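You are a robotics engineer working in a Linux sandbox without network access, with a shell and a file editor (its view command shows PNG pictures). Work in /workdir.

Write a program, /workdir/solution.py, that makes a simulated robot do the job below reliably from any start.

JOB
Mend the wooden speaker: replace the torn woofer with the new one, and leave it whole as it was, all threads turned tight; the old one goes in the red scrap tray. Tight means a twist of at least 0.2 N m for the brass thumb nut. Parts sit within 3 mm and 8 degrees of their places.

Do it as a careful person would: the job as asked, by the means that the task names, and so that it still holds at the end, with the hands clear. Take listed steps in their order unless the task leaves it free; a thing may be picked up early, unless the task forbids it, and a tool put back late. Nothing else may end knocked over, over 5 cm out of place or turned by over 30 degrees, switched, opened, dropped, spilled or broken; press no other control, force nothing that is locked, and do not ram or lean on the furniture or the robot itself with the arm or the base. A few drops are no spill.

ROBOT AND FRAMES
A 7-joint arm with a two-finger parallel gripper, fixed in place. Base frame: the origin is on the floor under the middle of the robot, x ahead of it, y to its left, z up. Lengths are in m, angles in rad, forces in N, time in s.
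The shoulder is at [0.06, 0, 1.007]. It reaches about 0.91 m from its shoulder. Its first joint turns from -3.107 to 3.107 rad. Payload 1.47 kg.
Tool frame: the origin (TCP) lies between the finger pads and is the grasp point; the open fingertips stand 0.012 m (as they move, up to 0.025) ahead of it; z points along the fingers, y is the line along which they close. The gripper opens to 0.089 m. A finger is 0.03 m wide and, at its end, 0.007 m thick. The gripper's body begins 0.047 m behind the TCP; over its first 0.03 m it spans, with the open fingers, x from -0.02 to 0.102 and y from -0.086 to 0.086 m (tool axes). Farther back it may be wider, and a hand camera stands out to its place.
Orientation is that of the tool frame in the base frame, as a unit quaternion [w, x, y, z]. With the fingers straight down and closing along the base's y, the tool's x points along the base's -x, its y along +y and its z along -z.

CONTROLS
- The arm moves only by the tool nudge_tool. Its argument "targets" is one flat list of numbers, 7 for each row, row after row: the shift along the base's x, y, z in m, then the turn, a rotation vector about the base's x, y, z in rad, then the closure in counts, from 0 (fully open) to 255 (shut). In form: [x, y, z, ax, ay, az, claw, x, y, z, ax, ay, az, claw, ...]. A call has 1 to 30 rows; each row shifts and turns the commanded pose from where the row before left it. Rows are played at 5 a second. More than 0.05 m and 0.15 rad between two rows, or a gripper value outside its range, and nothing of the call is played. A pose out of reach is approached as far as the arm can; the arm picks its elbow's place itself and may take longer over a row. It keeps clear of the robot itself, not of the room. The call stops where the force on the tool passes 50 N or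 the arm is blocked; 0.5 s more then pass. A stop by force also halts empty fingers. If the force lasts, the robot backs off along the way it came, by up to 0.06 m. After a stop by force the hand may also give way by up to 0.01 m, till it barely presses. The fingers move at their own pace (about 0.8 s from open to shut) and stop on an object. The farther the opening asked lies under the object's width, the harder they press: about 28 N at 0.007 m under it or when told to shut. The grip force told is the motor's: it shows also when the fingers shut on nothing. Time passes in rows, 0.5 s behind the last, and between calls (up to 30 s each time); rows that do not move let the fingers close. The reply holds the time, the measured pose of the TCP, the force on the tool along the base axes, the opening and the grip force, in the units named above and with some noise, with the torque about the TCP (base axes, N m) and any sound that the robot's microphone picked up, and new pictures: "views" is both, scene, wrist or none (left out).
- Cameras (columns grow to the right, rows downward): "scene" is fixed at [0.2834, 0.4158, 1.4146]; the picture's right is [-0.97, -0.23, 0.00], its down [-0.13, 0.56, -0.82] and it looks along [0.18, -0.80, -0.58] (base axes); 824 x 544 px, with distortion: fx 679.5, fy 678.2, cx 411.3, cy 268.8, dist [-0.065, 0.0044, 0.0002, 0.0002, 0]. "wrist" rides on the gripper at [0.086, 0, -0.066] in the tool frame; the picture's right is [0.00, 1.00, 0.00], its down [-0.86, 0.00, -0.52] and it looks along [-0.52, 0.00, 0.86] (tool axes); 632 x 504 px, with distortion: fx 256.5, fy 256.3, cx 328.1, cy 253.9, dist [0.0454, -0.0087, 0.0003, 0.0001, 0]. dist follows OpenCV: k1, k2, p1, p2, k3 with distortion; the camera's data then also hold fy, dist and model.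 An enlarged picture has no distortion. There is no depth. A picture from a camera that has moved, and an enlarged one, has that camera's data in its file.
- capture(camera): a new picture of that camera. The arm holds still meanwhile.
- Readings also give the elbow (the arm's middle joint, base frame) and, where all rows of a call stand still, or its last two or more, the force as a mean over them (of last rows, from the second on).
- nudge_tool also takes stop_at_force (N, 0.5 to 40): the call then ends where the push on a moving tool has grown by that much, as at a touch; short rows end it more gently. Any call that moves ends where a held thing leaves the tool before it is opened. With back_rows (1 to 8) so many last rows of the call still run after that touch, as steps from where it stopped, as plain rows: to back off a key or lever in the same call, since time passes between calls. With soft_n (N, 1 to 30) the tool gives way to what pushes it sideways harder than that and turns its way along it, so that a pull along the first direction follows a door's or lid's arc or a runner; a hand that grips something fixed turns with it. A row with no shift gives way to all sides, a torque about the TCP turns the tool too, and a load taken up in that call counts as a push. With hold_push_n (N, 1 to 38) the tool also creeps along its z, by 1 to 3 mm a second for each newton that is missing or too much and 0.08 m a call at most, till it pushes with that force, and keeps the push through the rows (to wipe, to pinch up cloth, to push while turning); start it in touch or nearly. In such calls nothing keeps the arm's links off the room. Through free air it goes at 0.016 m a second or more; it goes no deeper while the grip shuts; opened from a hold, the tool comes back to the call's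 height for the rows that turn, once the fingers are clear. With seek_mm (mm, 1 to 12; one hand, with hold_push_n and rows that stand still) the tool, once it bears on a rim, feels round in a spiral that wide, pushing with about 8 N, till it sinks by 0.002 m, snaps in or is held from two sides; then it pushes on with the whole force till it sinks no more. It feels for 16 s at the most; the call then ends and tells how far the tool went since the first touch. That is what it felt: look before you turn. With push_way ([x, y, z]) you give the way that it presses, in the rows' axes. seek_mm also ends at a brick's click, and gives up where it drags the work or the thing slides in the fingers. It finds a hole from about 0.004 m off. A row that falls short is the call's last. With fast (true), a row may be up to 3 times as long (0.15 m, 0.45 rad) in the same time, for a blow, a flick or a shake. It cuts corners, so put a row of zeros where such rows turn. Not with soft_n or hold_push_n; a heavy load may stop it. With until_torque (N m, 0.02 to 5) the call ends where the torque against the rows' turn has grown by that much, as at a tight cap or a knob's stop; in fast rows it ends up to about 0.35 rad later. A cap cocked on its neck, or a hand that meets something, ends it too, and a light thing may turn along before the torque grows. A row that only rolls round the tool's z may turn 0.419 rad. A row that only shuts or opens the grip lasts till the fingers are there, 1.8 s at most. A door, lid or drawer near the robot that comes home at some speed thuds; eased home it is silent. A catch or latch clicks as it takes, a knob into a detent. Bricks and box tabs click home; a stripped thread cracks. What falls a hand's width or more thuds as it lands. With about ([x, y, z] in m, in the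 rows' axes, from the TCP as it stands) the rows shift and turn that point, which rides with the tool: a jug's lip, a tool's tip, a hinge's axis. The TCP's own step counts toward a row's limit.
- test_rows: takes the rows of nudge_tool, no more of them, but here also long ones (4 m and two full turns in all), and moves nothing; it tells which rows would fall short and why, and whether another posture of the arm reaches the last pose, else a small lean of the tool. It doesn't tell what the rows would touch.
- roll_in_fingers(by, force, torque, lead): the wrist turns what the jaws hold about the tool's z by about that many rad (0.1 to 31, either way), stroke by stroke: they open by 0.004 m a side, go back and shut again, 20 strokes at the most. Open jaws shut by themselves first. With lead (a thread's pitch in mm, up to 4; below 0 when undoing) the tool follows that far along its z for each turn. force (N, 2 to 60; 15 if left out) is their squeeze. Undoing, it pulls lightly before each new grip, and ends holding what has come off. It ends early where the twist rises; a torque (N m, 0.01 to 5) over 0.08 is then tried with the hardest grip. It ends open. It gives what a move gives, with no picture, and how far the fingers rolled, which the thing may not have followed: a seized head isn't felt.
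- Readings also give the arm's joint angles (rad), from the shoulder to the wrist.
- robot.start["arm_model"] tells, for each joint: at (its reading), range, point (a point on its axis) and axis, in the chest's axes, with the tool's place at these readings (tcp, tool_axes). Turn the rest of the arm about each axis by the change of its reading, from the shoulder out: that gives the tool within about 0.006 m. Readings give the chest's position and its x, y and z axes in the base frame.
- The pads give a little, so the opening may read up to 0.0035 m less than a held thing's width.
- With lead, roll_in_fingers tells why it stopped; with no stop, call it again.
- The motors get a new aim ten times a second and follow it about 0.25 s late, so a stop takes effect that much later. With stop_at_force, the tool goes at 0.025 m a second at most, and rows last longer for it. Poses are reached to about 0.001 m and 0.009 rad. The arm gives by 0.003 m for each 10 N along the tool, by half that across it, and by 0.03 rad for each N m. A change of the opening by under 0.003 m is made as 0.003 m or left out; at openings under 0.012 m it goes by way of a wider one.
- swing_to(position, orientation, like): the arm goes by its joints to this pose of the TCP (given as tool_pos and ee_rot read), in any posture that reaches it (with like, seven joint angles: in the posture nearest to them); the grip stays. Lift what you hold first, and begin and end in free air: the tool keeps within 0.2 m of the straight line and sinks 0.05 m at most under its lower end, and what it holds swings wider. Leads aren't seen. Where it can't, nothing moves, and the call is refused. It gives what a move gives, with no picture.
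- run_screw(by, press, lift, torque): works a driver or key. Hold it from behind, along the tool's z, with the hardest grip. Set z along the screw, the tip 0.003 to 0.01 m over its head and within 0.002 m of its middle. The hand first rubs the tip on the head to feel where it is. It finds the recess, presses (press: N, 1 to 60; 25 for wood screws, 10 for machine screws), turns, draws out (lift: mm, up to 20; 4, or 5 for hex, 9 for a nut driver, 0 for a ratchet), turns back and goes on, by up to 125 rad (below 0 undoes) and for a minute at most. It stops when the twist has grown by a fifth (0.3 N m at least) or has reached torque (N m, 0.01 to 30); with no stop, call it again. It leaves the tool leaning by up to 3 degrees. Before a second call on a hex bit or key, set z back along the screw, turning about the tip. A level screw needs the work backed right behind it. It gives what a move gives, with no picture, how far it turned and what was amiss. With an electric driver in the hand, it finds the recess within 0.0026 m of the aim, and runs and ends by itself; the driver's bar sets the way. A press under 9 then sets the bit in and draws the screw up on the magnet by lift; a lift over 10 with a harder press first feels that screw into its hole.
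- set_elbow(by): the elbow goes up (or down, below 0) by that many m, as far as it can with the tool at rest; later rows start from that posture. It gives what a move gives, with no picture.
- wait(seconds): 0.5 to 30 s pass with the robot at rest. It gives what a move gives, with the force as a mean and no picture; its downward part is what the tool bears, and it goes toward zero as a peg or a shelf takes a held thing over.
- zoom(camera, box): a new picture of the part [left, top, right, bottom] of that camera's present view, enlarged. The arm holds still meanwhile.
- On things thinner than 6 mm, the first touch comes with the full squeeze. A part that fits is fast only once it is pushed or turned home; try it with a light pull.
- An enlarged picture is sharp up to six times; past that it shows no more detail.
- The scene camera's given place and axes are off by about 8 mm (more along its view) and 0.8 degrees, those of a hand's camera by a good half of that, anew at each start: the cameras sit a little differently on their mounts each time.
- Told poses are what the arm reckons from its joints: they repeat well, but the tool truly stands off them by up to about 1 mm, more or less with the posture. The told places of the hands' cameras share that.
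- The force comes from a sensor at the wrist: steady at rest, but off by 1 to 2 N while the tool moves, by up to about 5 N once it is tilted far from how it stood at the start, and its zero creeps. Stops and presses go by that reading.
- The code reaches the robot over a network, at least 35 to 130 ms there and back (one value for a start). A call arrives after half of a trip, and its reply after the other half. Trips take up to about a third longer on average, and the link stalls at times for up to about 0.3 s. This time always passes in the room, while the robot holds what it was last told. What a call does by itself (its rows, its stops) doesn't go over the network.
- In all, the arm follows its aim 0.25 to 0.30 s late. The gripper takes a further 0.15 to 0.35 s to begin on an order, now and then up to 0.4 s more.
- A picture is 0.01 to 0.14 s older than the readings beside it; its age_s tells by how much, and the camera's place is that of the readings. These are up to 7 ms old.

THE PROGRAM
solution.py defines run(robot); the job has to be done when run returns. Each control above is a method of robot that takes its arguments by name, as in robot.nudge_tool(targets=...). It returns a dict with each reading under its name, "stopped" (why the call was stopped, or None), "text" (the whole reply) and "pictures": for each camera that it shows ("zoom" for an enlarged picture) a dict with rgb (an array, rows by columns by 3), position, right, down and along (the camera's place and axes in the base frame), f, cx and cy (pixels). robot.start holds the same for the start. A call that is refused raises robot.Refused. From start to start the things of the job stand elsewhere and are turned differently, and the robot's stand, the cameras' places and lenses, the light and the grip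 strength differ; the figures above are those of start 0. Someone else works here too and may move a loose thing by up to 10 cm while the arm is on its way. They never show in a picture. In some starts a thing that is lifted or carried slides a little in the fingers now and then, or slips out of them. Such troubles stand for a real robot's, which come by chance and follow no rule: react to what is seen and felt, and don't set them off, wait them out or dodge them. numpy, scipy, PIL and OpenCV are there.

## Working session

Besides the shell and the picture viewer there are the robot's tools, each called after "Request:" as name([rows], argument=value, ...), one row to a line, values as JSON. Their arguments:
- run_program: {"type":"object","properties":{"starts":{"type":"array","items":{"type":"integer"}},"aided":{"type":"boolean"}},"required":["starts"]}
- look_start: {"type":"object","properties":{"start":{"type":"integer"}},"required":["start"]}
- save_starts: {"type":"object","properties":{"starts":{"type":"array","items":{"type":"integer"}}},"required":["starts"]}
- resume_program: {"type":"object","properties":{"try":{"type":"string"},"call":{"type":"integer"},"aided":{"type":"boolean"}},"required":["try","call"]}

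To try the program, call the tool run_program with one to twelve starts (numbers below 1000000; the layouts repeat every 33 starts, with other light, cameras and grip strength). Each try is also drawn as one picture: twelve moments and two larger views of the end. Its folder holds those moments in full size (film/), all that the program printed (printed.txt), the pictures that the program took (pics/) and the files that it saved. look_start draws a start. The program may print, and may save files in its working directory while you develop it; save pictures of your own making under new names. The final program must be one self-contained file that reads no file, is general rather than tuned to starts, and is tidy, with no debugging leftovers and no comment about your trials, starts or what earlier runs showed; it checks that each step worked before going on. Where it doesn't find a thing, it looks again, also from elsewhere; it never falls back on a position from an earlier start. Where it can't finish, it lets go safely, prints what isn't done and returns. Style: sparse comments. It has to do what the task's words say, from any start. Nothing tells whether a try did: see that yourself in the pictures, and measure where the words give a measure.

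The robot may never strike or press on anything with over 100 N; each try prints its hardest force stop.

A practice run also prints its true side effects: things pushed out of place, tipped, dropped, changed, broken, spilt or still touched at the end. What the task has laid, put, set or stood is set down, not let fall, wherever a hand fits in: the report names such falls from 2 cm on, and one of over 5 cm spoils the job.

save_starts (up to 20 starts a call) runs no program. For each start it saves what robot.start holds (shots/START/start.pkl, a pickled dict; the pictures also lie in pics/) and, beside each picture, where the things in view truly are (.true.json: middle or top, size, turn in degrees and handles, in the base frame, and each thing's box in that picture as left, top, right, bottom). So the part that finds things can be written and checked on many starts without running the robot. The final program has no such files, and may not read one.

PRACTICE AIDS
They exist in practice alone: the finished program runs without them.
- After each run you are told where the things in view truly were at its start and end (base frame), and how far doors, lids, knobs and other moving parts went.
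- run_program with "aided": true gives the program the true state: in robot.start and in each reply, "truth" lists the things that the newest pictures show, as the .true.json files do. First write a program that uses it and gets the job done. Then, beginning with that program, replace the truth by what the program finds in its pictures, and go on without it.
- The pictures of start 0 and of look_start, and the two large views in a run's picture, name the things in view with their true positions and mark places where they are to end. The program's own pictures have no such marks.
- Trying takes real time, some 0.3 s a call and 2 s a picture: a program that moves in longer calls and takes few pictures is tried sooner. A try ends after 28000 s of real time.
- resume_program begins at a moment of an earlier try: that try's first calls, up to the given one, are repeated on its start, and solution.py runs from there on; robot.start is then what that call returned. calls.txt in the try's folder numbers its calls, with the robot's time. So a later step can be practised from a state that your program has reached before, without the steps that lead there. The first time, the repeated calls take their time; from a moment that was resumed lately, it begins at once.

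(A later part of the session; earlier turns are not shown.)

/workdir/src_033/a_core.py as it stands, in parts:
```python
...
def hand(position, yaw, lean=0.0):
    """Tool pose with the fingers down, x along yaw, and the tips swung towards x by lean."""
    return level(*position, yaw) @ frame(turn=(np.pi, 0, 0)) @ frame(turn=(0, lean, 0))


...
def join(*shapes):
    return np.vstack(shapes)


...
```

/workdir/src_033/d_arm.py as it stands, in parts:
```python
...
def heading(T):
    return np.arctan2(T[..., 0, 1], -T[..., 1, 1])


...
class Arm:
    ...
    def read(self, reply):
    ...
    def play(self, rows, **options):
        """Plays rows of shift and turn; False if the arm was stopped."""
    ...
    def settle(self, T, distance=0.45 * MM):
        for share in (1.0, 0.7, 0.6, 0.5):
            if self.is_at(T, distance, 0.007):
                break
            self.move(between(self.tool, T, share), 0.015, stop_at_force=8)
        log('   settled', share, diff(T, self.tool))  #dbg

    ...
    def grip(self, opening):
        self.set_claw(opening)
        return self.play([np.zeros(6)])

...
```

```bash
cd /workdir && cat src/b_parts.py src/f_bench.py
```

```text
# ---------------------------------------------------------------- the speaker's parts
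# Each part's frame lies at the middle of its foot; the cabinet's x points to the tweeter.

BORE = -0.036
STUD = 0.069
POST = (0.042, 0.018)
TWEETER = (0.086, 0, 0.084)
SOCKETS = list(product((0.107, -0.107), (0.072, -0.072)))
PITCH = 1 * MM
TRAY_FLOOR = 4 * MM
FINGER = 0.025              # from the TCP to the tips of the nearly shut fingers
LEANS = np.arange(-0.3, 1.16, 0.05)     # how the hand can lean as it puts a part down


@dataclass(eq=False)
class Part:
    name: str
    shape: np.ndarray
    body: list
    rings: tuple                # centre and radii of the circles that it is first found by
    repeat: float               # the turn after which it looks the same; 0 for the small, round parts
    size: tuple                 # half length, half width and height
    grip: tuple = (0, 0, 0)     # where the TCP goes
    yaws: tuple = (0, np.pi)    # the ways the hand may face on it, best first
    width: float = 0.0
    opening: float = 0.0
    seat: np.ndarray = None     # its place in the cabinet
    mesh: float = 0.0           # how far over its seat it meets its posts, studs or sockets
    push: float = 0.0           # the force that takes it home
    snaps: bool = False
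    colour: str = ""
    sides: np.ndarray = None    # its shape from any side, if that has more edges
    wall: tuple = ()            # the heights between which it can be gripped
    off: np.ndarray = field(default_factory=frame)      # how it rests on the cabinet, from its seat
    pose: np.ndarray = None     # where it was last seen
    spot: np.ndarray = None     # where it is laid aside

    @property
    def small(self):
        return not self.repeat

    def from_any_side(self):
        return self if self.sides is None else replace(self, shape=self.sides)

    def middle(self):
        return np.array((0, 0, np.mean(self.wall)) if self.small else self.rings[0], float)

    def has_knob(self):
        return abs(self.grip[0]) < self.width

    def alike(self, T):
        """The poses in which it looks as it does at T."""
        return [T @ level(0, 0, 0, yaw) for yaw in np.arange(0, 6.28, self.repeat or np.pi / 12)]

    def least_turned(self, T, old):
        return min(self.alike(T), key=lambda P: np.linalg.norm(turn_of(P @ inv(old))))

    def grips(self):
        """Tool poses in the part's frame; the hand leans only as far as it has to."""
        for size in np.arange(0, 1.1 if self.name.endswith("woofer") else 0.45, 0.05):
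            for lean in {size, -size}:
                corner = FINGER * (np.cos(lean) - 1) + 0.014 * abs(np.sin(lean))
                for yaw in self.yaws:
                    yield level(*self.grip, yaw) @ hand((-0.014 * np.sin(lean), 0, corner), 0, lean)

    def odd_grips(self, choices):
        """For rows of numbers from -1 to 1: tool poses in the part's frame, the widths that they grip,
        and how far from the pads' edges they do."""
        yaw, lean, height, aside, depth, kind = choices.T
        zero, ends = 0 * yaw, self.small & (kind > 0.5)
        height = np.where(ends, self.size[2] / 2, np.interp(height, (-1, 1), self.wall))
        lean = np.interp(lean, (-1, 1), (-np.pi, np.pi) if self.small else (-0.4, LEANS[-1]))
        aside, depth = 0.014 * aside, 0.008 + 0.007 * depth
        facing = self.yaws[0] + np.pi * (kind > 0) * (not self.small)
        grips = (frames(np.c_[zero, zero, height, zero, zero, np.pi * yaw])
                 @ frames(np.c_[zero + self.grip[0] * (not self.has_knob()), zero, zero, zero, zero, facing])
                 @ frames(np.c_[zero, zero, zero, np.pi + np.pi / 2 * ends * np.sign(kind - 0.75), zero, zero])
                 @ frames(np.c_[zero, zero, zero, zero, lean, zero])
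                 @ frames(np.c_[aside, zero, depth - FINGER, zero, zero, zero]))
        return grips, np.where(ends, self.size[2], self.width), np.minimum(depth, 0.015 - abs(aside)) + 0.003 * ends

    def landings(self, grips):
        """For each lean and grip: the point of the bench under the part, from the TCP, and a price
        for letting go of it askew or aloft."""
        poses = np.array([hand((0, 0, 0), 0, lean) for lean in LEANS])[:, None] @ inv(grips)
        points = self.sides[::2, :3] if self.small else np.zeros((1, 3))
        foot = (poses[..., 2, :3] @ points.T).min(-1) + poses[..., 2, 3]
        fall = np.maximum(foot + (FINGER * np.cos(LEANS) + 0.015 * abs(np.sin(LEANS)))[:, None], 0)
        under = poses[..., :3, :3] @ self.middle() + poses[..., :3, 3]
        under[..., 2] = foot - fall
        askew = np.arccos(np.clip(poses[..., 2, 2], -1, 1))
        topples = (askew > 0.45) + 2 * (askew > 1.82)
        return under, 3 * askew + 2 * topples + 400 * fall + 0.7 * LEANS[:, None] ** 2


def apart(part, A, B):
    """How far the part's points lie from each other in two poses, at the most."""
    return np.linalg.norm(apply(A, part.shape[:, :3]) - apply(B, part.shape[:, :3]), axis=1).max()


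def cabinet_part():
    shape = join(circle(*TWEETER, 0.026, 48), circle(*TWEETER, 0.0123, 20), oblong(0.12, 0.085, 0.081, 0.02, 16))
    body = [block(0.12, 0.085, -1, 0.082, wall=0.037), drum(0.085, -1, 0.082, (BORE, 0), wall=0.038),
            block(0.054, 0.085, -1, 0.082, (0.066, 0)), drum(0.026, 0, 0.084, TWEETER[:2]),
            drum(0.0123, 0, 0.086, TWEETER[:2], slope=-0.6), *[drum(0.0065, 0, 0.092, at) for at in SOCKETS],
            *[drum(0.003, 0, top, (x, s * y)) for x, y, top in ((BORE, STUD, 0.113), (*POST, 0.098)) for s in SIDES]]
    return Part("cabinet", shape, body, (TWEETER, (0.026, 0.0123)), 2 * np.pi, (0.12, 0.085, 0.113))


def tray_part():
    shape = join(oblong(0.0875, 0.07, 0.03, 0.018, 14), oblong(0.0845, 0.067, 0.03, 0.018, 14))
    body = [block(0.0875, 0.07, -1, 0.03, corner=0.012, wall=0.005), block(0.085, 0.067, -1, TRAY_FLOOR)]
    return Part("scrap tray", shape, body, ((0, 0, 0.02), ()), np.pi, (0.088, 0.07, 0.074))


def guard_part():
    wires = [rod((-0.1, y, 0.0415), (0.1, y, 0.0415), 14, 0.0012) for y in np.linspace(-0.05, 0.05, 6)]
    bars = [join(rod((-0.1, s * 0.072, 0.0412), (0.1, s * 0.072, 0.0412), 18, 0.0023),
                 rod((s * 0.107, -0.064, 0.0412), (s * 0.107, 0.064, 0.0412), 18, 0.0023),
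                 rod((0, s * 0.02, 0.0407), (0, s * 0.066, 0.0407), 6, 0.0019)) for s in SIDES]
    legs = [rod((*at, 0.016), (*at, 0.032), 3, 0.0025) for at in SOCKETS]
    body = [block(0.11, 0.075, 0.038, 0.043), drum(0.0148, 0.04, 0.057), *[drum(0.003, 0, 0.04, at) for at in SOCKETS]]
    return Part("wire guard", join(*wires, *bars, *legs, circle(0, 0, 0.057, 0.011, 36)), body,
                ((0, 0, 0.057), (0.011,)), np.pi, (0.112, 0.077, 0.057), grip=(0, 0, 0.069), width=0.0296,
                opening=0.046, seat=level(0, 0, 0.083), mesh=0.009, push=30, snaps=True, wall=(0.045, 0.054))


def cap_part(colour, side):
    shape = join(circle(0, 0, 0.0194, 0.007, 30), circle(0, 0, 0, 0.008, 30, -1, 1),
                 rod((0, 0, 0.001), (0, 0, 0.012), 4, 0.0079))
    sides = join(circle(0, 0, 0.0194, 0.007, 24, 1, 1), circle(0, 0, 0, 0.008, 24, -1, 1),
                 circle(0, 0, 0, 0.0032, 14, -1), rod((0, 0, 0), (0, 0, 0.017), 9, 0.0079))
    return Part(colour + " cap", shape, [drum(0.008, 0, 0.0194)], ((0, 0, 0.0194), (0.0072,)), 0, (0.008, 0.008, 0.02),
                grip=(0.004, 0, 0.032), width=0.016, opening=0.022, seat=level(POST[0], side * POST[1], 0.086),
                mesh=0.012, push=22, snaps=True, colour=colour, sides=sides, wall=(0.001, 0.017))


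def nut_part(side):
    shape = join(circle(0, 0, 0.014, 0.0123, 40), circle(0, 0, 0.014, 0.0033, 16))
    sides = join(circle(0, 0, 0.014, 0.0123, 32, 1, 1), circle(0, 0, 0.014, 0.0033, 14, 1),
                 circle(0, 0, 0.006, 0.0127, 24, -1, 1), circle(0, 0, 0, 0.008, 26, -1, 1),
                 circle(0, 0, 0, 0.0033, 14, -1), rod((0, 0, 0.006), (0, 0, 0.013), 4, 0.013),
                 knurl(0.008, 0.0127, 19), knurl(0.012, 0.0127, 21))
    body = [drum(0.013, 0.006, 0.014), drum(0.008, 0, 0.014)]
    return Part("thumb nut", shape, body, ((0, 0, 0.014), (0.0123, 0.0033)), 0, (0.013, 0.013, 0.014),
                grip=(0, 0, 0.0285), width=0.0255, opening=0.038, seat=level(BORE, side * STUD, 0.098),
                mesh=0.015, colour="brass", sides=sides, wall=(0.006, 0.0135))


def ring_face(z, face):
    outer = circle(0, 0, z, 0.0636, 90, face, 1)
    ears = [join(circle(0, s * STUD, z, 0.0036, 12, face), line((-0.01, s * 0.08, z), (0.01, s * 0.08, z), 8, 0, face),
                 *[line((x, s * 0.065, z), (x, s * 0.078, z), 7, 0, face) for x in (-0.012, 0.012)]) for s in SIDES]
    return join(outer[abs(outer[:, 0]) > 0.014], circle(0, 0, z, 0.0497, 70, face, -1), *ears)


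def ring_part():
    top, foot = ring_face(0.012, 1), ring_face(0, -1)
    body = [drum(0.0636, 0, 0.012, wall=0.014), *[block(0.012, 0.01, 0, 0.012, (0, s * 0.07)) for s in SIDES]]
    return Part("clamp ring", top, body, ((0, 0, 0.012), (0.0636, 0.0497)), np.pi, (0.064, 0.08, 0.012),
                grip=(-0.0555, 0, 0.0275), yaws=(np.pi / 2, -np.pi / 2), width=0.016, opening=0.028,
                seat=level(BORE, 0, 0.086), mesh=0.027, push=5, sides=join(top, foot), wall=(0.001, 0.011))


def woofer_part(name):
    tab = [join(circle(0.078, s * POST[1], 0.054, 0.0072, 16), circle(0.078, s * POST[1], 0.054, 0.0036, 10),
                line((0.056, s * 0.027, 0.054), (0.087, s * 0.027, 0.054), 10)) for s in SIDES]
    shape = join(circle(0, 0, 0.0523, 0.04, 70), circle(0, 0, 0.054, 0.056, 70), *tab,
                 line((0.089, -0.025, 0.054), (0.089, 0.025, 0.054), 14))
    shape[:, 7] = 1
    body = [drum(0.031, 0, 0.03), drum(0.042, 0.03, 0.0538, slope=0.77), drum(0.056, 0.05, 0.055, wall=0.015),
            block(0.018, 0.027, 0.05, 0.054, (0.071, 0)), drum(0.011, 0, 0.062, slope=-0.65)]
    return Part(name, shape, body, ((0, 0, 0.053), (0.04, 0.056)), 2 * np.pi, (0.089, 0.056, 0.069),
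                grip=(0, 0, 0.071), yaws=tuple(sorted(np.arange(-12, 12) * np.pi / 12, key=abs)), width=0.022,
                opening=0.04, seat=level(BORE, 0, 0.032), mesh=0.05, push=6, wall=(0.04, 0.058))


# ---------------------------------------------------------------- room on the benches

CELL = 5 * MM
HAND_BODY = (-0.04, 0.13, 0.072)
GREEN_MAT = (-0.333, -0.13)
MARGINS = (0.02, 0.012, 0.006)


def covers(T, points, back, front, side):
    local = apply(inv(level(*T[:3, 3], yaw_of(T))), points)
    return (local[..., 0] > back) & (local[..., 0] < front) & (abs(local[..., 1]) < side)


def footprint(part, T, points, margin):
    return covers(T, points, -part.size[0] - margin, part.size[0] + margin, part.size[1] + margin)


def hand_points(openings):
    """Points on the fingers, the gripper's body and the wrist, in the tool frame, for one opening or many."""
    heights = (0.025, 0.019, 0.012, 0.004, -0.005, -0.015, -0.025, -0.035)
    thickness = np.interp(heights, (-0.035, -0.015, 0, 0.025), (0.034, 0.02, 0.011, 0.0075))
    finger = np.array([(x, y, z) for x in np.linspace(-0.015, 0.015, 5)
                       for z, outer in zip(heights, thickness) for y in (0, outer)])
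    points = np.array([*finger, *finger * (1, -1, 1),
                       *product(np.linspace(-0.024, 0.102, 8), np.linspace(-0.06, 0.06, 8), [-0.047]),
                       *join(*[circle(0, 0, z, 0.042, 12) for z in np.linspace(-0.07, -0.29, 10)])[:, :3],
                       *product((-0.07, 0), np.linspace(-0.13, 0.13, 9), (-0.2, -0.23, -0.26, -0.29))])
    outward = np.repeat((0.5, -0.5, 0), (len(finger), len(finger), len(points) - 2 * len(finger)))
    return points + np.multiply.outer(openings, np.outer(outward, (0, 1, 0)))


def room(points, things):
    """How far points are from the bench and from these things, up to 0.03; below 0 inside them."""
    least = np.minimum(points[..., 2] - TABLE, 0.03)
    for thing in things:
        low, high = apply(thing.pose, (0, 0, thing.size[2] / 2)) + np.outer((-1, 1), [0.03 + np.hypot(*thing.size[:2])])
        near = np.all([(points[..., k] > low[k]) & (points[..., k] < high[k]) for k in range(3)], 0)
        least[near] = np.minimum(least[near], distance(thing.body, apply(inv(thing.pose), points[near])))
    return least


def spread(image):
    """By how much the values differ round each cell."""
    square = np.ones((3, 3), np.uint8)
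    return (cv2.dilate(image, square) - cv2.erode(image, square)).max(2)


def looks_bare(tone, clear, wood):
    """The cells that have the bench's colour, or lie in light or shade with no edge between."""
    hue = -np.diff(tone)
    off = np.minimum(*[np.linalg.norm(hue - known, axis=2) for known in (wood, wood + GREEN_MAT)])
    plain = clear & (off < 0.07) & (tone.max(2) < np.log(250))
    smooth = ndimage.binary_opening(clear & (off < 0.25) & (spread(tone) < 0.17) & (spread(hue) < 0.07), iterations=2)
    return plain | ndimage.binary_propagation(ndimage.binary_erosion(plain & smooth, iterations=3), mask=smooth)


def hull(cells, shape):
    inside = np.zeros(shape, np.uint8)
    if len(cells):
        cv2.fillConvexPoly(inside, cv2.convexHull(cells[:, ::-1].astype(np.int32)), 1)
    return inside > 0


class Bench:
    """A map of the bare bench top, and of how high the rest may stand."""

    def __init__(self, eye, views, cabinet, tray, things):
        self.eye, self.cabinet, self.things = eye, cabinet, things
        tones, seen = [], []
        for view in views:
            self.grid, rgb, clear = eye.top_view(view, cv2.GaussianBlur(view.rgb, (0, 0), 1.2),
                                                 np.array([*SHOULDER[:2], TABLE]), 0.95, CELL)
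            tones.append(np.log(rgb + np.float32(4)))
            seen.append(clear)
        tones, seen = np.array(tones), np.array(seen)
        around = footprint(tray, tray.pose, self.grid, 0.05) & ~footprint(tray, tray.pose, self.grid, 0.015)
        wood = np.median(-np.diff(tones[seen & around]), 0)
        bares = np.array([looks_bare(tone, clear, wood) for tone, clear in zip(tones, seen)])
        labels, _ = ndimage.label(ndimage.binary_opening(bares.sum(0) > 0.45 * seen.sum(0), iterations=2))
        self.bare = (labels > 0) & (np.bincount(labels.ravel())[labels] * CELL ** 2 > 0.008)
        cells = np.argwhere(self.bare)
        self.top = hull(cells, self.bare.shape)
        self.shunned = np.zeros(self.bare.shape)
        self.brink = np.exp(-ndimage.distance_transform_edt(self.top) * CELL / 0.07)

        behind = hull(np.vstack([cells, 4 * cells - 3 * (len(self.bare) // 2)]), self.bare.shape)
        clutter = ndimage.binary_opening(behind & ~self.bare & seen.any(0), iterations=2) & ~self.occupied(None, 0.04)
        self.heights = clutter * ndimage.maximum_filter(self.carve(clutter, views, bares & self.bare), 7)

    def carve(self, solid, views, bares):
        """How high things may stand: no higher than where a picture shows bare bench behind them."""
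        heights = np.zeros(solid.shape)
        for z in np.arange(0.01, 0.29, 0.01):
            heights[solid] = z + 0.02
            for view, bare in zip(views, bares):
                camera = (view.tool @ self.eye.mount)[:3, 3]
                beyond = camera + (self.grid - camera) * (camera[2] - TABLE) / (camera[2] - TABLE - z)
                solid = solid & ~bare[self.cells(beyond)]
        return heights

    def cells(self, points):
        index = np.round((points[..., :2] - self.grid[0, 0, :2]) / CELL).astype(int)
        return tuple(np.moveaxis(np.clip(index, 0, len(self.grid) - 1), -1, 0)[::-1])

    def occupied(self, without, margin):
        return np.any([footprint(thing, thing.pose, self.grid, margin) for thing in self.besides(without)], 0)

    def relief(self, without):
        """Heights with each thing taken as a block."""
        heights = self.heights.copy()
        for thing in self.besides(without):
            here = footprint(thing, thing.pose, self.grid, 0.005)
            heights[here] = np.maximum(heights[here], thing.size[2])
        return heights

    def besides(self, part):
        return [thing for thing in self.things if thing is not part]

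    def terrain(self, points, without):
        """The height of the known things' surfaces at these places."""
        columns = points[..., None, :] * (1, 1, 0) + np.outer(TABLE + np.arange(0, 0.14, 0.005), (0, 0, 1))
        return (columns[..., 2] * (room(columns, self.besides(without)) < 2 * MM)).max(-1)

    def clash(self, tools, openings, things):
        """For each tool pose: about how many mm the hand is too near these things, plus a price for unknown ones."""
        prices, openings = np.zeros(len(tools)), np.broadcast_to(openings, len(tools))
        for first in range(0, len(tools), 300):
            batch = slice(first, first + 300)
            local = hand_points(openings[batch])
            points = np.float32(spread_out(tools[batch], local))
            short = np.where(local[..., 2] > -0.04, MM, 7 * MM) - room(points, things)
            unknown = TABLE + self.heights[self.cells(points)] > np.maximum(points[..., 2], TABLE + MM)
            prices[batch] = np.logaddexp(0, short.max(1) / MM) + 2 * unknown.any(1) + 10 * unknown.mean(1)
        return prices

    def shun(self, part, T):
        self.shunned += footprint(part, T, self.grid, 0.02 + part.size[0])

    def crowding(self, tool, part):
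        """The area under the gripper's body on which something may stand too high."""
        high = TABLE + self.relief(part) > tool[2, 3] + 0.043
        return (covers(tool, self.grid, *HAND_BODY) & high).sum() * CELL ** 2

    def reserved(self, without, margin):
        return np.any([footprint(thing, thing.spot, self.grid, margin) for thing in self.besides(without)
                       if thing.spot is not None] + [np.zeros_like(self.bare)], 0)

    def find_spot(self, part, grip, near, margin, heed_plans=True):
        """A pose for a part on bare bench, with room for the hand, and a way to it clear of the bench's edge."""
        busy = ~self.bare | self.occupied(part, 0.012) | self.reserved(part, 0.012) & heed_plans
        high = self.relief(part) > grip[2, 3] + 0.043
        half, spots = len(self.grid) // 2, []
        patch = self.grid[half - 45:half + 46, half - 45:half + 46] - self.grid[half, half]
        for yaw in np.arange(0, 2 * np.pi, np.pi / 18):
            T = level(0, 0, 0, yaw)
            base = footprint(part, T, patch, margin) | covers(T @ grip, patch, -0.018 - margin, 0.018 + margin,
                                                              part.opening / 2 + 0.012 + margin)
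            blocked = sum(cv2.filter2D(np.float32(area), -1, np.float32(kernel))
                          for area, kernel in ((busy, base), (high, covers(T @ grip, patch, *HAND_BODY))))
            places = self.grid[(blocked < 0.5) & (radius(self.grid) < 0.69) & (abs(bearing(self.grid)) < SWEEP_LIMIT)]
            spots.append(frames(np.hstack([places, 0 * places])) @ T)
        spots = np.concatenate(spots)
        spots = spots[workable(spots @ grip, 0.1)]
        if not len(spots):
            return None
        roll, way = roll_of(spots @ grip), spots[:, :3, 3] - near[:3, 3]
        brink = np.mean([self.brink[self.cells(near[:3, 3] + share * way)] for share in (0.15, 0.3, 0.6, 1, 1)], 0)
        cost = (np.linalg.norm(way[:, :2], axis=1) + (2.0 if part.small else 0.5) * brink
                + 0.03 * abs(roll - roll_of(near)) + 0.5 * tilt_of(grip) ** 2 * abs(roll)
                + 4 * self.shunned[self.cells(spots[:, :3, 3])])
        best = np.argsort(cost)[np.unique(np.geomspace(1, len(cost), 10000).astype(int)) - 1]
        clash = self.clash(raised(spots[best] @ grip, 5 * MM), part.opening, self.besides(part))
        cost = cost[best] + clash * (30 if part.small and tilt_of(grip) > 0.5 else 0.3)
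        return spots[best[np.argmin(cost)]] if cost.min() < 10 else None

    def screens(self, part):
        return [thing for thing in self.besides(part) if thing.name != "wire guard"]

    def shade(self, view, part):
        """Tells a picture how far each pixel sees before it meets a known thing."""
        camera, rays = view.tool @ self.eye.mount, view.rays(4)
        depth, going = np.full(rays.shape[:2], 0.05), np.ones(rays.shape[:2], bool)
        for _ in range(60):
            free = room(apply(camera, rays[going] * depth[going, None]), self.screens(part))
            depth[going] += np.maximum(free, 1.5 * MM) / np.linalg.norm(rays[going], axis=1)
            going[going] = free > 0
        view.depth = view.clear * cv2.resize(np.float32(depth + 3 * MM + 9 * going), view.size.tolist(),
                                             interpolation=cv2.INTER_NEAREST)
        return view

    def in_sight(self, part, points, camera):
        """At which of these points no known thing would hide a part from the camera."""
        return room(np.linspace(points, camera, 60)[3:], self.screens(part)).min(0) > 0

    def chances(self, part, comparisons):
        """For each cell, how likely it is that a lost part lies there, going by what has changed in pictures."""
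        points = np.dstack([self.grid[..., :2], self.terrain(self.grid, part) + part.size[2] / 2])
        hits, looks = 0.15, 0.5
        for old, poses, new in comparisons:
            cells, seen = self.eye.sees(self.shade(new, part), points)
            for thing, then in zip(self.things, poses):
                if thing is not part and np.linalg.norm((then - thing.pose)[:3, 3]) > 5 * MM:
                    for T in (then, thing.pose):
                        seen &= ~footprint(thing, T, self.grid, 0.005 + 0.6 * thing.size[2])
            changed = cv2.blur(np.float32(self.eye.changes(old, new, part)), (3, 3))[cells] * seen
            patches = ndimage.maximum_filter(ndimage.uniform_filter(changed, round(2 * part.size[1] / CELL)), 3)
            hits, looks = hits + np.minimum(1, 2.5 * patches) * seen, looks + seen
        return hits / looks * (self.top | self.occupied(part, 0)) * (radius(self.grid) < 0.97)

    def taken(self, part, points):
        """Which points lie in round things of the part's size, that must not be taken for it."""
        twins = [apply(other.pose, (0, 0, other.size[2] - 0.008)) for other in self.besides(part)
                 if other.has_knob() and (part.small or other.size == part.size)]
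        if part.small:
            twins += [apply(self.cabinet.pose, (*at, 0.086)) for at in SOCKETS]
        reach = 0.009 if part.small else 0.05
        return sum((np.linalg.norm(points - twin, axis=-1) < reach for twin in twins), np.zeros(points.shape[:-1])) > 0

    def resting_places(self, part, place, span, random):
        """Random points round a place at which a part's middle could be."""
        points = random.uniform((-span, -span, 0.003), (span, span, 0.16), (600000, 3)) + (*place[:2], TABLE)
        if not part.small:
            points[::4, 2] = TABLE + part.middle()[2]
            return points[(room(points, self.besides(part)) > -0.016) & ~self.taken(part, points)]
        free = room(points, self.besides(part))
        on_clutter = points[:, 2] < TABLE + self.heights[self.cells(points)] + 0.01
        return points[((free < 0.0155) | on_clutter) & (free > -2 * MM) & ~self.taken(part, points)]
```

```bash
cd /workdir && cat build.sh; cat src/z_dev.py; ls runs | tail -40; sed -n 405,440p runs/033_start136/calls.txt | cut -c1-260; cat runs/033_start136/printed.txt
```

```text
#!/bin/bash
# build.sh final | dev [STOP] [run_folder step]
cd /workdir
if [ "$1" = final ]; then cat src/[a-y]_*.py | grep -v '#dbg$' > solution.py
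else cat src/[a-z]_*.py > solution.py
  [ -n "$2" ] && sed -i "s/^STOP = None/STOP = $2/" solution.py
  [ -n "$3" ] && sed -i "s/^RESUME = None/RESUME = ('$3', $4)/" solution.py
fi
python -m py_compile solution.py && wc -l solution.py


import pickle, traceback, time
np.set_printoptions(precision=2, suppress=True, linewidth=200)
DEV = dict(calls=0, t=0.0, truth=None, views=[], n=0)
RESUME = None
STOP = None
DROPS = 0
def log(*a):
    with open('log.txt', 'a') as f: print('%4d %5.0f' % (DEV['calls'], DEV['t']), *a, file=f)
def pp(T):
    return 'none' if T is None else '(%.4f %.4f %.4f y%.1f t%.1f)' % (*T[:3, 3], np.degrees(yaw_of(T)), np.degrees(tilt_of(T)))
def diff(A, B):
    if A is None or B is None: return 'none'
    D = inv(A) @ B
    return '[%.2f %.2f %.2f mm | %.1f %.1f %.1f deg]' % (*D[:3, 3] * 1000, *np.degrees(turn_of(D)))
def brief(arm):
    skip = ('tool_pos','ee_rot','joint angles','elbow','chest','joints allow','t:','ft_force','torque:','gripper_width','finger_force','mean force')
    txt = ' | '.join(l for l in arm.text.split('\n') if not l.startswith(skip))
    txt = txt.replace('the force on the tool changed by as much as was asked; the commanded pose now lies on the row\'s line, as far along as the tool got', 'FORCE')
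    return 'w%.4f F%s T%s j7 %.2f %s' % (arm.opening, arm.force, arm.torque, arm.joints[6], txt + (' J%s' % arm.joints if tilt_of(arm.tool) > .85 else ''))
def truth(part, T):
    key = {'new woofer': 'woofer', 'cabinet': 'speaker cabinet', 'scrap tray': 'red scrap tray', 'red cap': 'red terminal cap', 'black cap': 'black terminal cap', 'thumb nut': 'brass thumb nut'}.get(part.name, part.name)
    L = [x for x in DEV['truth'] or [] if x['name'] == key and 'centre' in x]
    if not L or T is None: return ''
    c = apply(T, (0.0165 if 'woofer' in key else 0, 0, part.size[2] / 2))
    x = min(L, key=lambda x: np.linalg.norm(c - x['centre']))
    return 'true-est %s yaw %.1f tilt %s' % ((x['centre'] - c) * 1000, np.degrees(wrap(np.radians(x['yaw']) - yaw_of(T))), x['tilt'])
def keep(reply, arm, mount):
    P = dict(next(iter(reply['pictures'].values())))
    P['rgb'] = cv2.imencode('.png', np.ascontiguousarray(P['rgb'], np.uint8))[1]
    job = DEV.get('job')
    P.update(tool=arm.tool, opening=arm.opening, mount=mount, call=DEV['calls'], truth=reply.get('truth'),
             held=job.held and job.held.name, hold=job.hold, cabinet=job.cabinet.pose)
    with open('views.pkl', 'ab') as f: pickle.dump(P, f)
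def keepmap(chances):
    cv2.imwrite('chances%04d.png' % DEV['calls'], np.uint8(np.clip(chances[::-1] * 255, 0, 255)))
def inject(job, rng):
    plain = Arm.travel
    def travel(arm, T, cruise, pace):
        if not (DEV.get('drop') and job.held): return plain(arm, T, cruise, pace)
        DEV['drop'] = False
        rows, last = [], arm.tool
        for pose, step in [(P, 0.045) for P in arm.route(T, cruise, pace)] + [(T, 0.02)]:
            for P in straight(last, pose, step):
                rows.append([*(P[:3, 3] - last[:3, 3]), *turn_of(P @ inv(last))]); last = P
        rows = [[0] * 6] * 2 + rows[:27]
        k = int(rng.integers(3, max(4, min(16, len(rows) - 2))))
        wide = 255 * (1 - (job.width + 0.008) / FULL_OPENING)
        arm.read(arm.robot.nudge_tool(targets=[float(v) for i, r in enumerate(rows[:k + 3]) for v in (*r, 255 if i < k else wide)]))
        arm.rest(1); arm.grip(0)
        log('DROP', job.held.name, k, len(rows), arm.tool[:3, 3] * 100)
        return False
    Arm.travel = travel
class Proxy:
    def __init__(s, robot): s.r = robot; s.start = robot.start; s.Refused = robot.Refused
    def __getattr__(s, name):
        def call(**k):
            DEV['calls'] += 1
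            r = getattr(s.r, name)(**k)
            if 't' in r: DEV['t'] = r['t']
            if r.get('truth'): DEV['truth'] = r['truth']
            st = r.get('stopped') or ''
            heard = [l for l in r['text'].split('\n') if 'heard' in l]
            if heard or (st and 'as much as was asked' not in st): log('   !', name, st[:150], *heard)
            return r
        return call
def parts_of(job): return [job.cabinet, job.tray, job.torn, job.woofer, job.ring, job.guard, *job.nuts, *job.caps]
def save_state(job, k):
    P = parts_of(job)
    S = dict(parts=[(p.pose, p.spot) for p in P], fitted=[P.index(p) for p in job.fitted], mount=job.eye.mount, claw=job.arm.claw,
             bench={a: b for a, b in job.bench.__dict__.items() if a not in ('things', 'grid', 'eye', 'cabinet', 'tray')} if job.bench else None, calls=DEV['calls'], start=job.arm.robot.start)
    pickle.dump(S, open('state%02d.pkl' % k, 'wb'))
def load_state(robot, path):
    S = pickle.load(open(path, 'rb'))
    robot.start = S['start']; job = Job(robot); P = parts_of(job)
    for p, (pose, spot) in zip(P, S['parts']): p.pose, p.spot = pose, spot
    job.fitted = [P[i] for i in S['fitted']]; job.eye.mount = S['mount']; job.arm.claw = S['claw']
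    job.bench = Bench.__new__(Bench); job.bench.shunned = np.zeros(S['bench']['bare'].shape); job.bench.__dict__.update(S['bench']); job.bench.things, job.bench.eye, job.bench.cabinet, job.bench.tray = job.things, job.eye, job.cabinet, job.tray
    job.bench.grid = job.eye.top_view(job.eye.lens, job.eye.lens.rgb, np.array([*SHOULDER[:2], TABLE]), 0.95, CELL)[0]
    DEV['calls'] = S['calls']; job.arm.rest()
    return job
def run(robot):
    robot = Proxy(robot)
    first = 0
    if RESUME: first = RESUME[1]; job = load_state(robot, '/workdir/runs/%s/state%02d.pkl' % RESUME)
    else: job = Job(robot)
    DEV['job'] = job
    rng = np.random.default_rng(int(robot.start['pictures']['wrist']['rgb'].astype(int).sum())); inject(job, rng)
    steps = [1, 2, 3, 4, 5, 6, 7, 8, 9, 10, 11, 15, 16, 17]; w = np.array([1, 1, 1, 3, 3, 1, 1, 1, 1, 2, 2, 1, 1, 1.0])
    drops = rng.choice(steps, DROPS, replace=False, p=w / w.sum()) if isinstance(DROPS, int) else DROPS
    try:
        for k, (step, *parts) in enumerate(job.steps()):
            if k < first: continue
            if k: save_state(job, k)
            if STOP is not None and k >= STOP: break
            DEV['drop'] = k in drops
            log('== step', k, step.__name__, *[p.name for p in parts])
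            (job.attempt(step, *parts) if hasattr(job, 'attempt') else step(*parts))
        log('== end'); print('done')
    except Exception as e:
        log(traceback.format_exc()); print('FAILED', repr(e))
    if hasattr(job, 'withdraw') and STOP is None: job.withdraw()
031_start64
031_start65
031_start66
031_start67
032_start41
032_start48
032_start53
032_start59
032_start62
032_start63
032_start67
032_start68
032_start70
032_start72
032_start74
032_start84
033_start132
033_start133
033_start134
033_start135
033_start136
033_start137
033_start138
033_start139
033_start140
033_start141
033_start142
033_start143
034_start135
034_start136
034_start140
034_start144
034_start145
034_start146
034_start147
034_start148
034_start149
034_start150
034_start151
034_start152
405 784.7 s nudge_tool
406 786.2 s nudge_tool
407 787.0 s nudge_tool
408 788.5 s nudge_tool
409 789.3 s nudge_tool
410 790.6 s nudge_tool
411 792.0 s nudge_tool
412 792.1 s zoom
413 799.0 s nudge_tool
414 799.8 s nudge_tool
415 799.9 s zoom
416 802.3 s nudge_tool
417 803.6 s nudge_tool
418 832.9 s roll_in_fingers
419 833.8 s nudge_tool
420 834.6 s nudge_tool
421 835.4 s nudge_tool
422 836.3 s nudge_tool
423 837.1 s nudge_tool
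424 839.4 s nudge_tool
425 840.2 s nudge_tool
426 863.0 s roll_in_fingers
427 863.8 s nudge_tool
428 864.7 s nudge_tool
429 865.5 s nudge_tool
430 866.4 s nudge_tool
431 867.2 s nudge_tool
432 869.5 s nudge_tool
433 870.3 s nudge_tool
434 893.7 s roll_in_fingers
435 894.5 s nudge_tool
436 895.4 s nudge_tool
437 896.2 s nudge_tool
438 897.1 s nudge_tool
439 897.9 s nudge_tool
440 900.1 s nudge_tool
a thumb nut does not come tight; trying again
a thumb nut does not come tight; trying again
```

```bash
cd /workdir && for d in runs/034_* runs/032_*; do echo $d; grep -h "^.*tighten" $d/printed.txt | cut -c1-260 | head -9; done | head -150
```

```text
runs/034_start135
runs/034_start136
runs/034_start140
runs/034_start144
runs/034_start145
runs/034_start146
runs/034_start147
runs/034_start148
runs/034_start149
runs/034_start150
runs/034_start151
runs/034_start152
runs/032_start41
runs/032_start48
runs/032_start53
runs/032_start59
runs/032_start62
runs/032_start63
runs/032_start67
runs/032_start68
runs/032_start70
runs/032_start72
runs/032_start74
runs/032_start84
```

```bash
cd /workdir && ls runs/034_start136; for d in runs/034_* runs/032_*; do echo $d; grep -hE "[0-9] tighten" $d/log.txt | cut -c1-330 | head -9; done | head -150
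```

```text
calls.txt
film
film.png
log.txt
pics
printed.txt
solution.py
state01.pkl
state02.pkl
state03.pkl
state04.pkl
state05.pkl
state06.pkl
state07.pkl
state08.pkl
state09.pkl
state10.pkl
state11.pkl
state12.pkl
state13.pkl
state14.pkl
state15.pkl
state16.pkl
state17.pkl
views.pkl
runs/034_start135
 480   926 == step 12 tighten thumb nut
 488   975 tighten [516.8  26.6 866.3] w0.0396 F[-0.1  0.4  0.4] T[-0.04 -0.01 -0.03] j7 -0.76 fingers rolled: 5.515 | strokes: 5 | stopped: the twist at the wrist rose to the torque asked for
 491   978 == step 13 tighten thumb nut
 498  1014 tighten [607.4 130.8 867. ] w0.0385 F[-0.2  0.8  0.4] T[-0.12 -0.03 -0.03] j7 0.31 fingers rolled: 2.827 | strokes: 4 | stopped: the twist at the wrist rose to the torque asked for
 501  1017 == step 14 tighten thumb nut
 507  1037 tighten [516.8  26.5 866.6] w0.0385 F[-0.4  0.8  0.3] T[-0.11 -0.05 -0.03] j7 0.81 fingers rolled: 0.017 | strokes: 2 | stopped: the twist at the wrist rose to the torque asked for
runs/034_start136
 393   763 == step 12 tighten thumb nut
 400   802 tighten [367.9 110.1 865.8] w0.0382 F[-0.3 -0.3 -0.3] T[ 0.05 -0.04  0.  ] j7 0.89 fingers rolled: 3.979 | strokes: 4 | stopped: the twist at the wrist rose to the torque asked for
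 403   805 == step 13 tighten thumb nut
 409   848 tighten [465.7 208.  866.2] w0.0398 F[-0.2  0.1 -0.2] T[-0.01 -0.03  0.01] j7 0.33 fingers rolled: 4.677 | strokes: 4 | stopped: the twist at the wrist rose to the torque asked for
 412   851 == step 14 tighten thumb nut
 419   873 tighten [367.4 110.6 866.6] w0.0398 F[-0.2  0.1 -0.4] T[ 0.   -0.02  0.  ] j7 1.37 fingers rolled: 0.349 | strokes: 2 | stopped: the twist at the wrist rose to the torque asked for
runs/034_start140
 515  1070 == step 12 tighten thumb nut
 521  1104 tighten [600.8  16.  865.5] w0.0396 F[0.1 1.2 0.1] T[-0.17  0.02 -0.03] j7 0.96 fingers rolled: 4.451 | strokes: 4 | stopped: the twist at the wrist rose to the torque asked for
 524  1107 == step 13 tighten thumb nut
 533  1178 tighten [692.2 118.3 863.9] w0.0379 F[0.2 1.  0.1] T[-0.16  0.02 -0.04] j7 2.40 fingers rolled: 12.008 | strokes: 8
 538  1221 tighten [692.3 119.1 866.9] w0.0384 F[0.2 1.1 0.2] T[-0.18  0.04 -0.03] j7 0.52 fingers rolled: 5.166 | strokes: 4 | stopped: the twist at the wrist rose to the torque asked for
 541  1224 == step 14 tighten thumb nut
 547  1243 tighten [601.2  15.7 866.1] w0.0396 F[0.2 1.1 0.5] T[-0.16  0.02 -0.03] j7 1.00 fingers rolled: 0.017 | strokes: 2 | stopped: the twist at the wrist rose to the torque asked for
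runs/034_start144
 583  1089 == step 12 tighten thumb nut
 591  1134 tighten [485.1  88.7 863.8] w0.0392 F[-0.6  0.3 -0.1] T[-0.05 -0.09 -0.01] j7 -0.37 fingers rolled: 5.166 | strokes: 5 | stopped: the twist at the wrist rose to the torque asked for
 594  1137 == step 13 tighten thumb nut
 603  1174 tighten [595.4 172.7 864.1] w0.0392 F[-0.5  0.2 -0.1] T[-0.04 -0.07 -0.02] j7 1.01 fingers rolled: 3.822 | strokes: 4 | stopped: the twist at the wrist rose to the torque asked for
 619  1200 == step 14 tighten thumb nut
 626  1224 tighten [485.3  89.  866.4] w0.0385 F[-0.5  0.1  0. ] T[-0.01 -0.08 -0.01] j7 1.21 fingers rolled: 0.017 | strokes: 2 | stopped: the twist at the wrist rose to the torque asked for
runs/034_start145
 435   809 == step 12 tighten thumb nut
 447   850 tighten [546.1 -33.4 866.1] w0.0384 F[ 0.5  0.9 -0.3] T[-0.14  0.09  0.  ] j7 1.73 fingers rolled: 4.52 | strokes: 4 | stopped: the twist at the wrist rose to the torque asked for
 450   852 == step 13 tighten thumb nut
 460   890 tighten [615.3  86.6 866.1] w0.0391 F[ 0.3  0.4 -0.2] T[-0.08  0.05  0.  ] j7 0.13 fingers rolled: 3.072 | strokes: 4 | stopped: the twist at the wrist rose to the torque asked for
 463   892 == step 14 tighten thumb nut
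 469   911 tighten [546.2 -33.2 866.2] w0.0397 F[ 0.2  0.6 -0.1] T[-0.09  0.04  0.  ] j7 0.67 fingers rolled: 0.175 | strokes: 2 | stopped: the twist at the wrist rose to the torque asked for
runs/034_start146
 444   865 == step 12 tighten thumb nut
 450   911 tighten [532.3 117.8 864.5] w0.0381 F[-0.2  0.4  0.5] T[-0.05 -0.03 -0.01] j7 -0.81 fingers rolled: 5.166 | strokes: 5 | stopped: the twist at the wrist rose to the torque asked for
 453   913 == step 13 tighten thumb nut
 459   950 tighten [647.8 192.6 864.8] w0.0391 F[-0.1  0.4  0.5] T[-0.03 -0.02  0.  ] j7 0.02 fingers rolled: 2.025 | strokes: 4 | stopped: the twist at the wrist rose to the torque asked for
 462   953 == step 14 tighten thumb nut
 469   977 tighten [531.9 117.6 866.2] w0.0384 F[-0.4  0.7  0.4] T[-0.09 -0.07  0.  ] j7 1.79 fingers rolled: 0.489 | strokes: 2 | stopped: the twist at the wrist rose to the torque asked for
runs/034_start147
 435   865 == step 12 tighten thumb nut
 442   900 tighten [588.1 -54.1 866.3] w0.0384 F[ 0.2 -0.2  0.3] T[0.03 0.04 0.01] j7 0.64 fingers rolled: 4.049 | strokes: 4 | stopped: the twist at the wrist rose to the torque asked for
 445   902 == step 13 tighten thumb nut
 452   936 tighten [672.9  55.  865.9] w0.0384 F[-0.2 -0.5  0.3] T[ 0.07 -0.03  0.02] j7 0.58 fingers rolled: 2.304 | strokes: 4 | stopped: the twist at the wrist rose to the torque asked for
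 455   938 == step 14 tighten thumb nut
 461   958 tighten [588.5 -54.6 866.3] w0.0387 F[ 0.3 -0.1  0.2] T[0.03 0.06 0.03] j7 0.67 fingers rolled: 0.017 | strokes: 2 | stopped: the twist at the wrist rose to the torque asked for
runs/034_start148
 499   979 == step 12 tighten thumb nut
 508  1014 tighten [642.1 -90.4 865.6] w0.0397 F[-0.5  0.3 -0.4] T[-0.02 -0.08  0.02] j7 0.75 fingers rolled: 3.002 | strokes: 4 | stopped: the twist at the wrist rose to the torque asked for
 511  1016 == step 13 tighten thumb nut
 521  1053 tighten [704.6  32.3 866. ] w0.0384 F[-0.6  0.4 -0.2] T[-0.03 -0.09  0.02] j7 0.18 fingers rolled: 2.478 | strokes: 4 | stopped: the twist at the wrist rose to the torque asked for
 524  1055 == step 14 tighten thumb nut
 530  1074 tighten [642.6 -90.7 866.7] w0.0384 F[-0.5  0.3 -0.2] T[-0.01 -0.08  0.02] j7 0.32 fingers rolled: 0.017 | strokes: 2 | stopped: the twist at the wrist rose to the torque asked for
runs/034_start149
 464   857 == step 12 tighten thumb nut
 474   894 tighten [419.2 363.5 866.2] w0.0394 F[ 0.4 -0.3 -0.4] T[0.07 0.07 0.02] j7 1.71 fingers rolled: 4.171 | strokes: 4 | stopped: the twist at the wrist rose to the torque asked for
 477   896 == step 13 tighten thumb nut
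 485   932 tighten [431.  501.2 866.2] w0.0384 F[ 0.6 -0.5 -0.2] T[0.11 0.11 0.  ] j7 0.46 fingers rolled: 2.827 | strokes: 4 | stopped: the twist at the wrist rose to the torque asked for
 488   935 == step 14 tighten thumb nut
 494   955 tighten [418.9 363.5 866.4] w0.0394 F[ 0.3 -0.4 -0.2] T[0.09 0.06 0.01] j7 1.20 fingers rolled: 0.017 | strokes: 2 | stopped: the twist at the wrist rose to the torque asked for
runs/034_start150
 445   842 == step 12 tighten thumb nut
 451   875 tighten [672.6 -79.2 866. ] w0.0396 F[ 1.  -0.3  0. ] T[0.04 0.2  0.  ] j7 0.23 fingers rolled: 2.845 | strokes: 4 | stopped: the twist at the wrist rose to the torque asked for
 454   878 == step 13 tighten thumb nut
 465   914 tighten [716.1  51.7 866.4] w0.0384 F[ 0.9 -0.6  0.4] T[0.07 0.19 0.  ] j7 0.11 fingers rolled: 2.653 | strokes: 4 | stopped: the twist at the wrist rose to the torque asked for
 468   917 == step 14 tighten thumb nut
 475   936 tighten [673.2 -79.5 867. ] w0.0384 F[ 1.1 -0.4  0.3] T[ 0.05  0.22 -0.01] j7 0.25 fingers rolled: 0.017 | strokes: 2 | stopped: the twist at the wrist rose to the torque asked for
runs/034_start151
 469   950 == step 12 tighten thumb nut
 482   988 tighten [609.2 -41.8 865.6] w0.0384 F[-0.2 -0.2 -0.3] T[ 0.04 -0.05  0.  ] j7 0.55 fingers rolled: 3.491 | strokes: 4 | stopped: the twist at the wrist rose to the torque asked for
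 485   991 == step 13 tighten thumb nut
 492  1025 tighten [698.   64.1 865.8] w0.0396 F[-0.4  0.  -0.2] T[ 0.01 -0.08  0.01] j7 0.52 fingers rolled: 2.688 | strokes: 4 | stopped: the twist at the wrist rose to the torque asked for
 495  1028 == step 14 tighten thumb nut
 501  1046 tighten [608.9 -41.5 866.1] w0.0384 F[-0.5  0.1  0.1] T[-0.02 -0.1   0.01] j7 0.59 fingers rolled: 0.017 | strokes: 2 | stopped: the twist at the wrist rose to the torque asked for
runs/034_start152
 476   891 == step 12 tighten thumb nut
 482   927 tighten [580.8 -18.4 863.7] w0.0385 F[ 0.6 -0.5  0.5] T[0.08 0.07 0.  ] j7 0.86 fingers rolled: 3.91 | strokes: 4 | stopped: the twist at the wrist rose to the torque asked for
 485   929 == step 13 tighten thumb nut
 496   966 tighten [681.6  76.2 866.8] w0.0385 F[ 0.4 -0.3  0.8] T[ 0.05  0.05 -0.01] j7 0.39 fingers rolled: 2.147 | strokes: 4 | stopped: the twist at the wrist rose to the torque asked for
 499   968 == step 14 tighten thumb nut
 509   993 tighten [580.9 -17.6 866. ] w0.0385 F[ 0.6 -0.2  0.8] T[0.03 0.09 0.  ] j7 1.29 fingers rolled: 0.489 | strokes: 2 | stopped: the twist at the wrist rose to the torque asked for
runs/032_start41
 566  1207 == step 12 tighten thumb nut
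 574  1247 tighten [600.9  15.8 865.6] w0.0397 F[-0.2 -0.1 -0.2] T[ 0.05 -0.03 -0.02] j7 0.59 fingers rolled: 3.508 | strokes: 4 | stopped: the twist at the wrist rose to the torque asked for
 577  1249 == step 13 tighten thumb nut
 584  1283 tighten [692.1 118.6 867.5] w0.0397 F[-0.4  0.2  0.1] T[ 0.01 -0.07 -0.02] j7 -0.43 fingers rolled: 2.531 | strokes: 4 | stopped: the twist at the wrist rose to the torque asked for
 587  1286 == step 14 tighten thumb nut
 597  1311 tighten [601.1  15.7 866.9] w0.0389 F[-0.4 -0.1 -0.2] T[ 0.04 -0.08 -0.03] j7 1.19 fingers rolled: 0.349 | strokes: 2 | stopped: the twist at the wrist rose to the torque asked for
runs/032_start48
 704  1806 == step 12 tighten thumb nut
 712  1889 tighten [587.5 -51.9 866.9] w0.0385 F[ 0.4 -0.5  0.2] T[0.07 0.08 0.02] j7 1.63 fingers rolled: 10.088 | strokes: 9
 720  1910 tighten [587.1 -52.5 867.2] w0.0385 F[ 0.5 -0.3  0.1] T[0.04 0.09 0.03] j7 1.70 fingers rolled: 0.017 | strokes: 2 | stopped: the twist at the wrist rose to the torque asked for
 723  1913 == step 13 tighten thumb nut
 735  1955 tighten [673.5  56.3 866.5] w0.0396 F[ 0.3 -0.4  0.1] T[0.05 0.07 0.03] j7 0.45 fingers rolled: 2.478 | strokes: 4 | stopped: the twist at the wrist rose to the torque asked for
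 738  1958 == step 14 tighten thumb nut
 744  1995 tighten [587.8 -51.8 866.5] w0.0385 F[ 0.5 -0.3  0.2] T[0.04 0.1  0.02] j7 0.03 fingers rolled: 3.7 | strokes: 4 | stopped: the twist at the wrist rose to the torque asked for
runs/032_start53
 762  1731 == step 12 tighten thumb nut
 768  1766 tighten [580.9 -19.2 865.1] w0.0384 F[ 0.2  0.4 -0.1] T[-0.06  0.02 -0.02] j7 1.25 fingers rolled: 4.346 | strokes: 4 | stopped: the twist at the wrist rose to the torque asked for
 771  1768 == step 13 tighten thumb nut
 779  1801 tighten [681.1  75.9 866.6] w0.0384 F[0.4 0.3 0. ] T[-0.05  0.04  0.  ] j7 0.45 fingers rolled: 2.147 | strokes: 4 | stopped: the twist at the wrist rose to the torque asked for
 782  1804 == step 14 tighten thumb nut
 790  1879 tighten [580.9 -18.8 866.1] w0.0384 F[ 0.3  0.5 -0.1] T[-0.06  0.04  0.  ] j7 0.20 fingers rolled: 8.43 | strokes: 8 | stopped: the twist at the wrist rose to the torque asked for
runs/032_start59
 820  1905 == step 12 tighten thumb nut
 829  1943 tighten [568.3  12.2 866.9] w0.0384 F[-0.7  0.2 -0.5] T[-0.02 -0.1   0.01] j7 1.46 fingers rolled: 4.171 | strokes: 4 | stopped: the twist at the wrist rose to the torque asked for
 832  1945 == step 13 tighten thumb nut
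 839  1980 tighten [671.7 104.2 866.1] w0.0396 F[-0.4  0.2 -0.4] T[-0.03 -0.06  0.02] j7 -0.29 fingers rolled: 2.67 | strokes: 4 | stopped: the twist at the wrist rose to the torque asked for
 842  1983 == step 14 tighten thumb nut
 849  2005 tighten [568.4  12.5 866.9] w0.0384 F[-0.6  0.2 -0.4] T[-0.04 -0.09  0.02] j7 0.97 fingers rolled: 0.017 | strokes: 2 | stopped: the twist at the wrist rose to the torque asked for
runs/032_start62
runs/032_start63
 623  1299 == step 12 tighten thumb nut
 630  1350 tighten [183.2 303.6 864.2] w0.0382 F[0.7 0.4 0.3] T[-0.06  0.07  0.02] j7 -0.11 fingers rolled: 5.812 | strokes: 5 | stopped: the twist at the wrist rose to the torque asked for
 633  1353 == step 13 tighten thumb nut
 640  1400 tighten [197.8 440.5 866.1] w0.0392 F[1.  0.4 0.2] T[-0.07  0.13  0.01] j7 -0.56 fingers rolled: 4.852 | strokes: 4 | stopped: the twist at the wrist rose to the torque asked for
 643  1403 == step 14 tighten thumb nut
 653  1432 tighten [182.8 303.3 866.8] w0.0396 F[0.9 0.5 0.6] T[-0.08  0.1   0.02] j7 1.49 fingers rolled: 0.279 | strokes: 2 | stopped: the twist at the wrist rose to the torque asked for
runs/032_start67
runs/032_start68
runs/032_start70
 658  1480 == step 12 tighten thumb nut
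 668  1523 tighten [366.6 110.5 866. ] w0.0384 F[-0.4  0.  -0.1] T[ 0.03 -0.04  0.01] j7 0.12 fingers rolled: 3.176 | strokes: 4 | stopped: the twist at the wrist rose to the torque asked for
 671  1526 == step 13 tighten thumb nut
 679  1572 tighten [464.6 208.5 865.3] w0.0384 F[-0.5 -0.2  0.1] T[ 0.05 -0.06  0.  ] j7 -0.54 fingers rolled: 5.306 | strokes: 4 | stopped: the twist at the wrist rose to the torque asked for
 682  1575 == step 14 tighten thumb nut
 690  1634 tighten [366.5 110.1 865.3] w0.0252 F[-0.4 -0.4  0.4] T[ 0.05 -0.09 -0.08] j7 3.06 fingers rolled: 1.658 | strokes: 9 | stopped: the arm has no room for the strokes
 698  1664 tighten [366.4 110.1 865.4] w0.0252 F[-0.4 -0.4  0.4] T[ 0.16  0.01 -0.05] j7 3.06 fingers rolled: 0.0 | strokes: 3 | stopped: the arm has no room for the strokes
 706  1694 tighten [366.4 110.  865.4] w0.0252 F[-0.8 -0.4  0.2] T[ 0.03 -0.14 -0.01] j7 3.07 fingers rolled: 0.0 | strokes: 3 | stopped: the arm has no room for the strokes
 750  1811 tighten [366.2 110.3 866.7] w0.0384 F[-0.7 -0.3  0.3] T[ 0.06 -0.06  0.  ] j7 1.13 fingers rolled: 0.017 | strokes: 2 | stopped: the twist at the wrist rose to the torque asked for
runs/032_start72
runs/032_start74
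 881  2227 == step 12 tighten thumb nut
 887  2264 tighten [601.2  15.7 865.8] w0.0384 F[ 0.5  1.1 -0.7] T[-0.19  0.08 -0.02] j7 -0.04 fingers rolled: 3.107 | strokes: 4 | stopped: the twist at the wrist rose to the torque asked for
 890  2266 == step 13 tighten thumb nut
 896  2300 tighten [692.7 118.5 865.8] w0.0384 F[ 0.8  1.1 -0.7] T[-0.19  0.12 -0.02] j7 0.30 fingers rolled: 2.164 | strokes: 4 | stopped: the twist at the wrist rose to the torque asked for
 899  2302 == step 14 tighten thumb nut
 910  2329 tighten [600.8  15.2 866.5] w0.0396 F[ 0.5  1.4 -0.7] T[-0.22  0.08 -0.02] j7 0.96 fingers rolled: 0.297 | strokes: 2 | stopped: the twist at the wrist rose to the torque asked for
runs/032_start84
 822  1982 == step 12 tighten thumb nut
 829  2018 tighten [673.6 -80.  866.2] w0.0394 F[0.  1.2 0.2] T[-0.17  0.01 -0.02] j7 0.25 fingers rolled: 3.002 | strokes: 4 | stopped: the twist at the wrist rose to the torque asked for
 832  2021 == step 13 tighten thumb nut
 838  2089 tighten [716.4  51.8 867. ] w0.0384 F[-0.1  1.   0.2] T[-0.13 -0.01 -0.03] j7 2.66 fingers rolled: 3.997 | strokes: 9 | stopped: the twist at the wrist rose to the torque asked for
 841  2092 == step 14 tighten thumb nut
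 848  2118 tighten [673.2 -80.1 866.5] w0.0384 F[ 0.   1.3 -0.2] T[-0.18  0.01 -0.02] j7 0.10 fingers rolled: 0.017 | strokes: 2 | stopped: the twist at the wrist rose to the torque asked for
```

```bash
cd /workdir && cat src/a_core.py src/d_arm.py > solution.py && cat >> solution.py <<'EOF'

np.set_printoptions(precision=3, suppress=True, linewidth=200)
def log(*a): pass
def diff(*a): pass
def show(tag, arm):
    print(tag, 'p', arm.tool[:3, 3] * 1000, 'w', arm.opening, 'J', arm.joints, 'T', arm.torque, '|', ' | '.join(l for l in arm.text.split('\n') if l.startswith(('fingers', 'strokes', 'stopped')) or 'heard' in l))
def run(robot):
    arm = Arm(robot); arm.claw = 255
    show('start', arm)
    home = arm.tool
    for k in range(3):
        arm.read(robot.roll_in_fingers(by=12, lead=1.0, force=30, torque=0.32))
        show('roll', arm)
        if 'torque asked' in arm.stopped: break
        arm.grip(0.038)
        n = int((arm.joints[6] + 1.0) / 0.415)
        arm.play([(0, 0, 0, 0, 0, 0.415)] * n)
        arm.settle(hand(home[:3, 3], heading(arm.tool)))
        arm.grip(0)
        show('back', arm)
    print(arm.text)
EOF
python -m py_compile solution.py
```

```text
(no output)
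```

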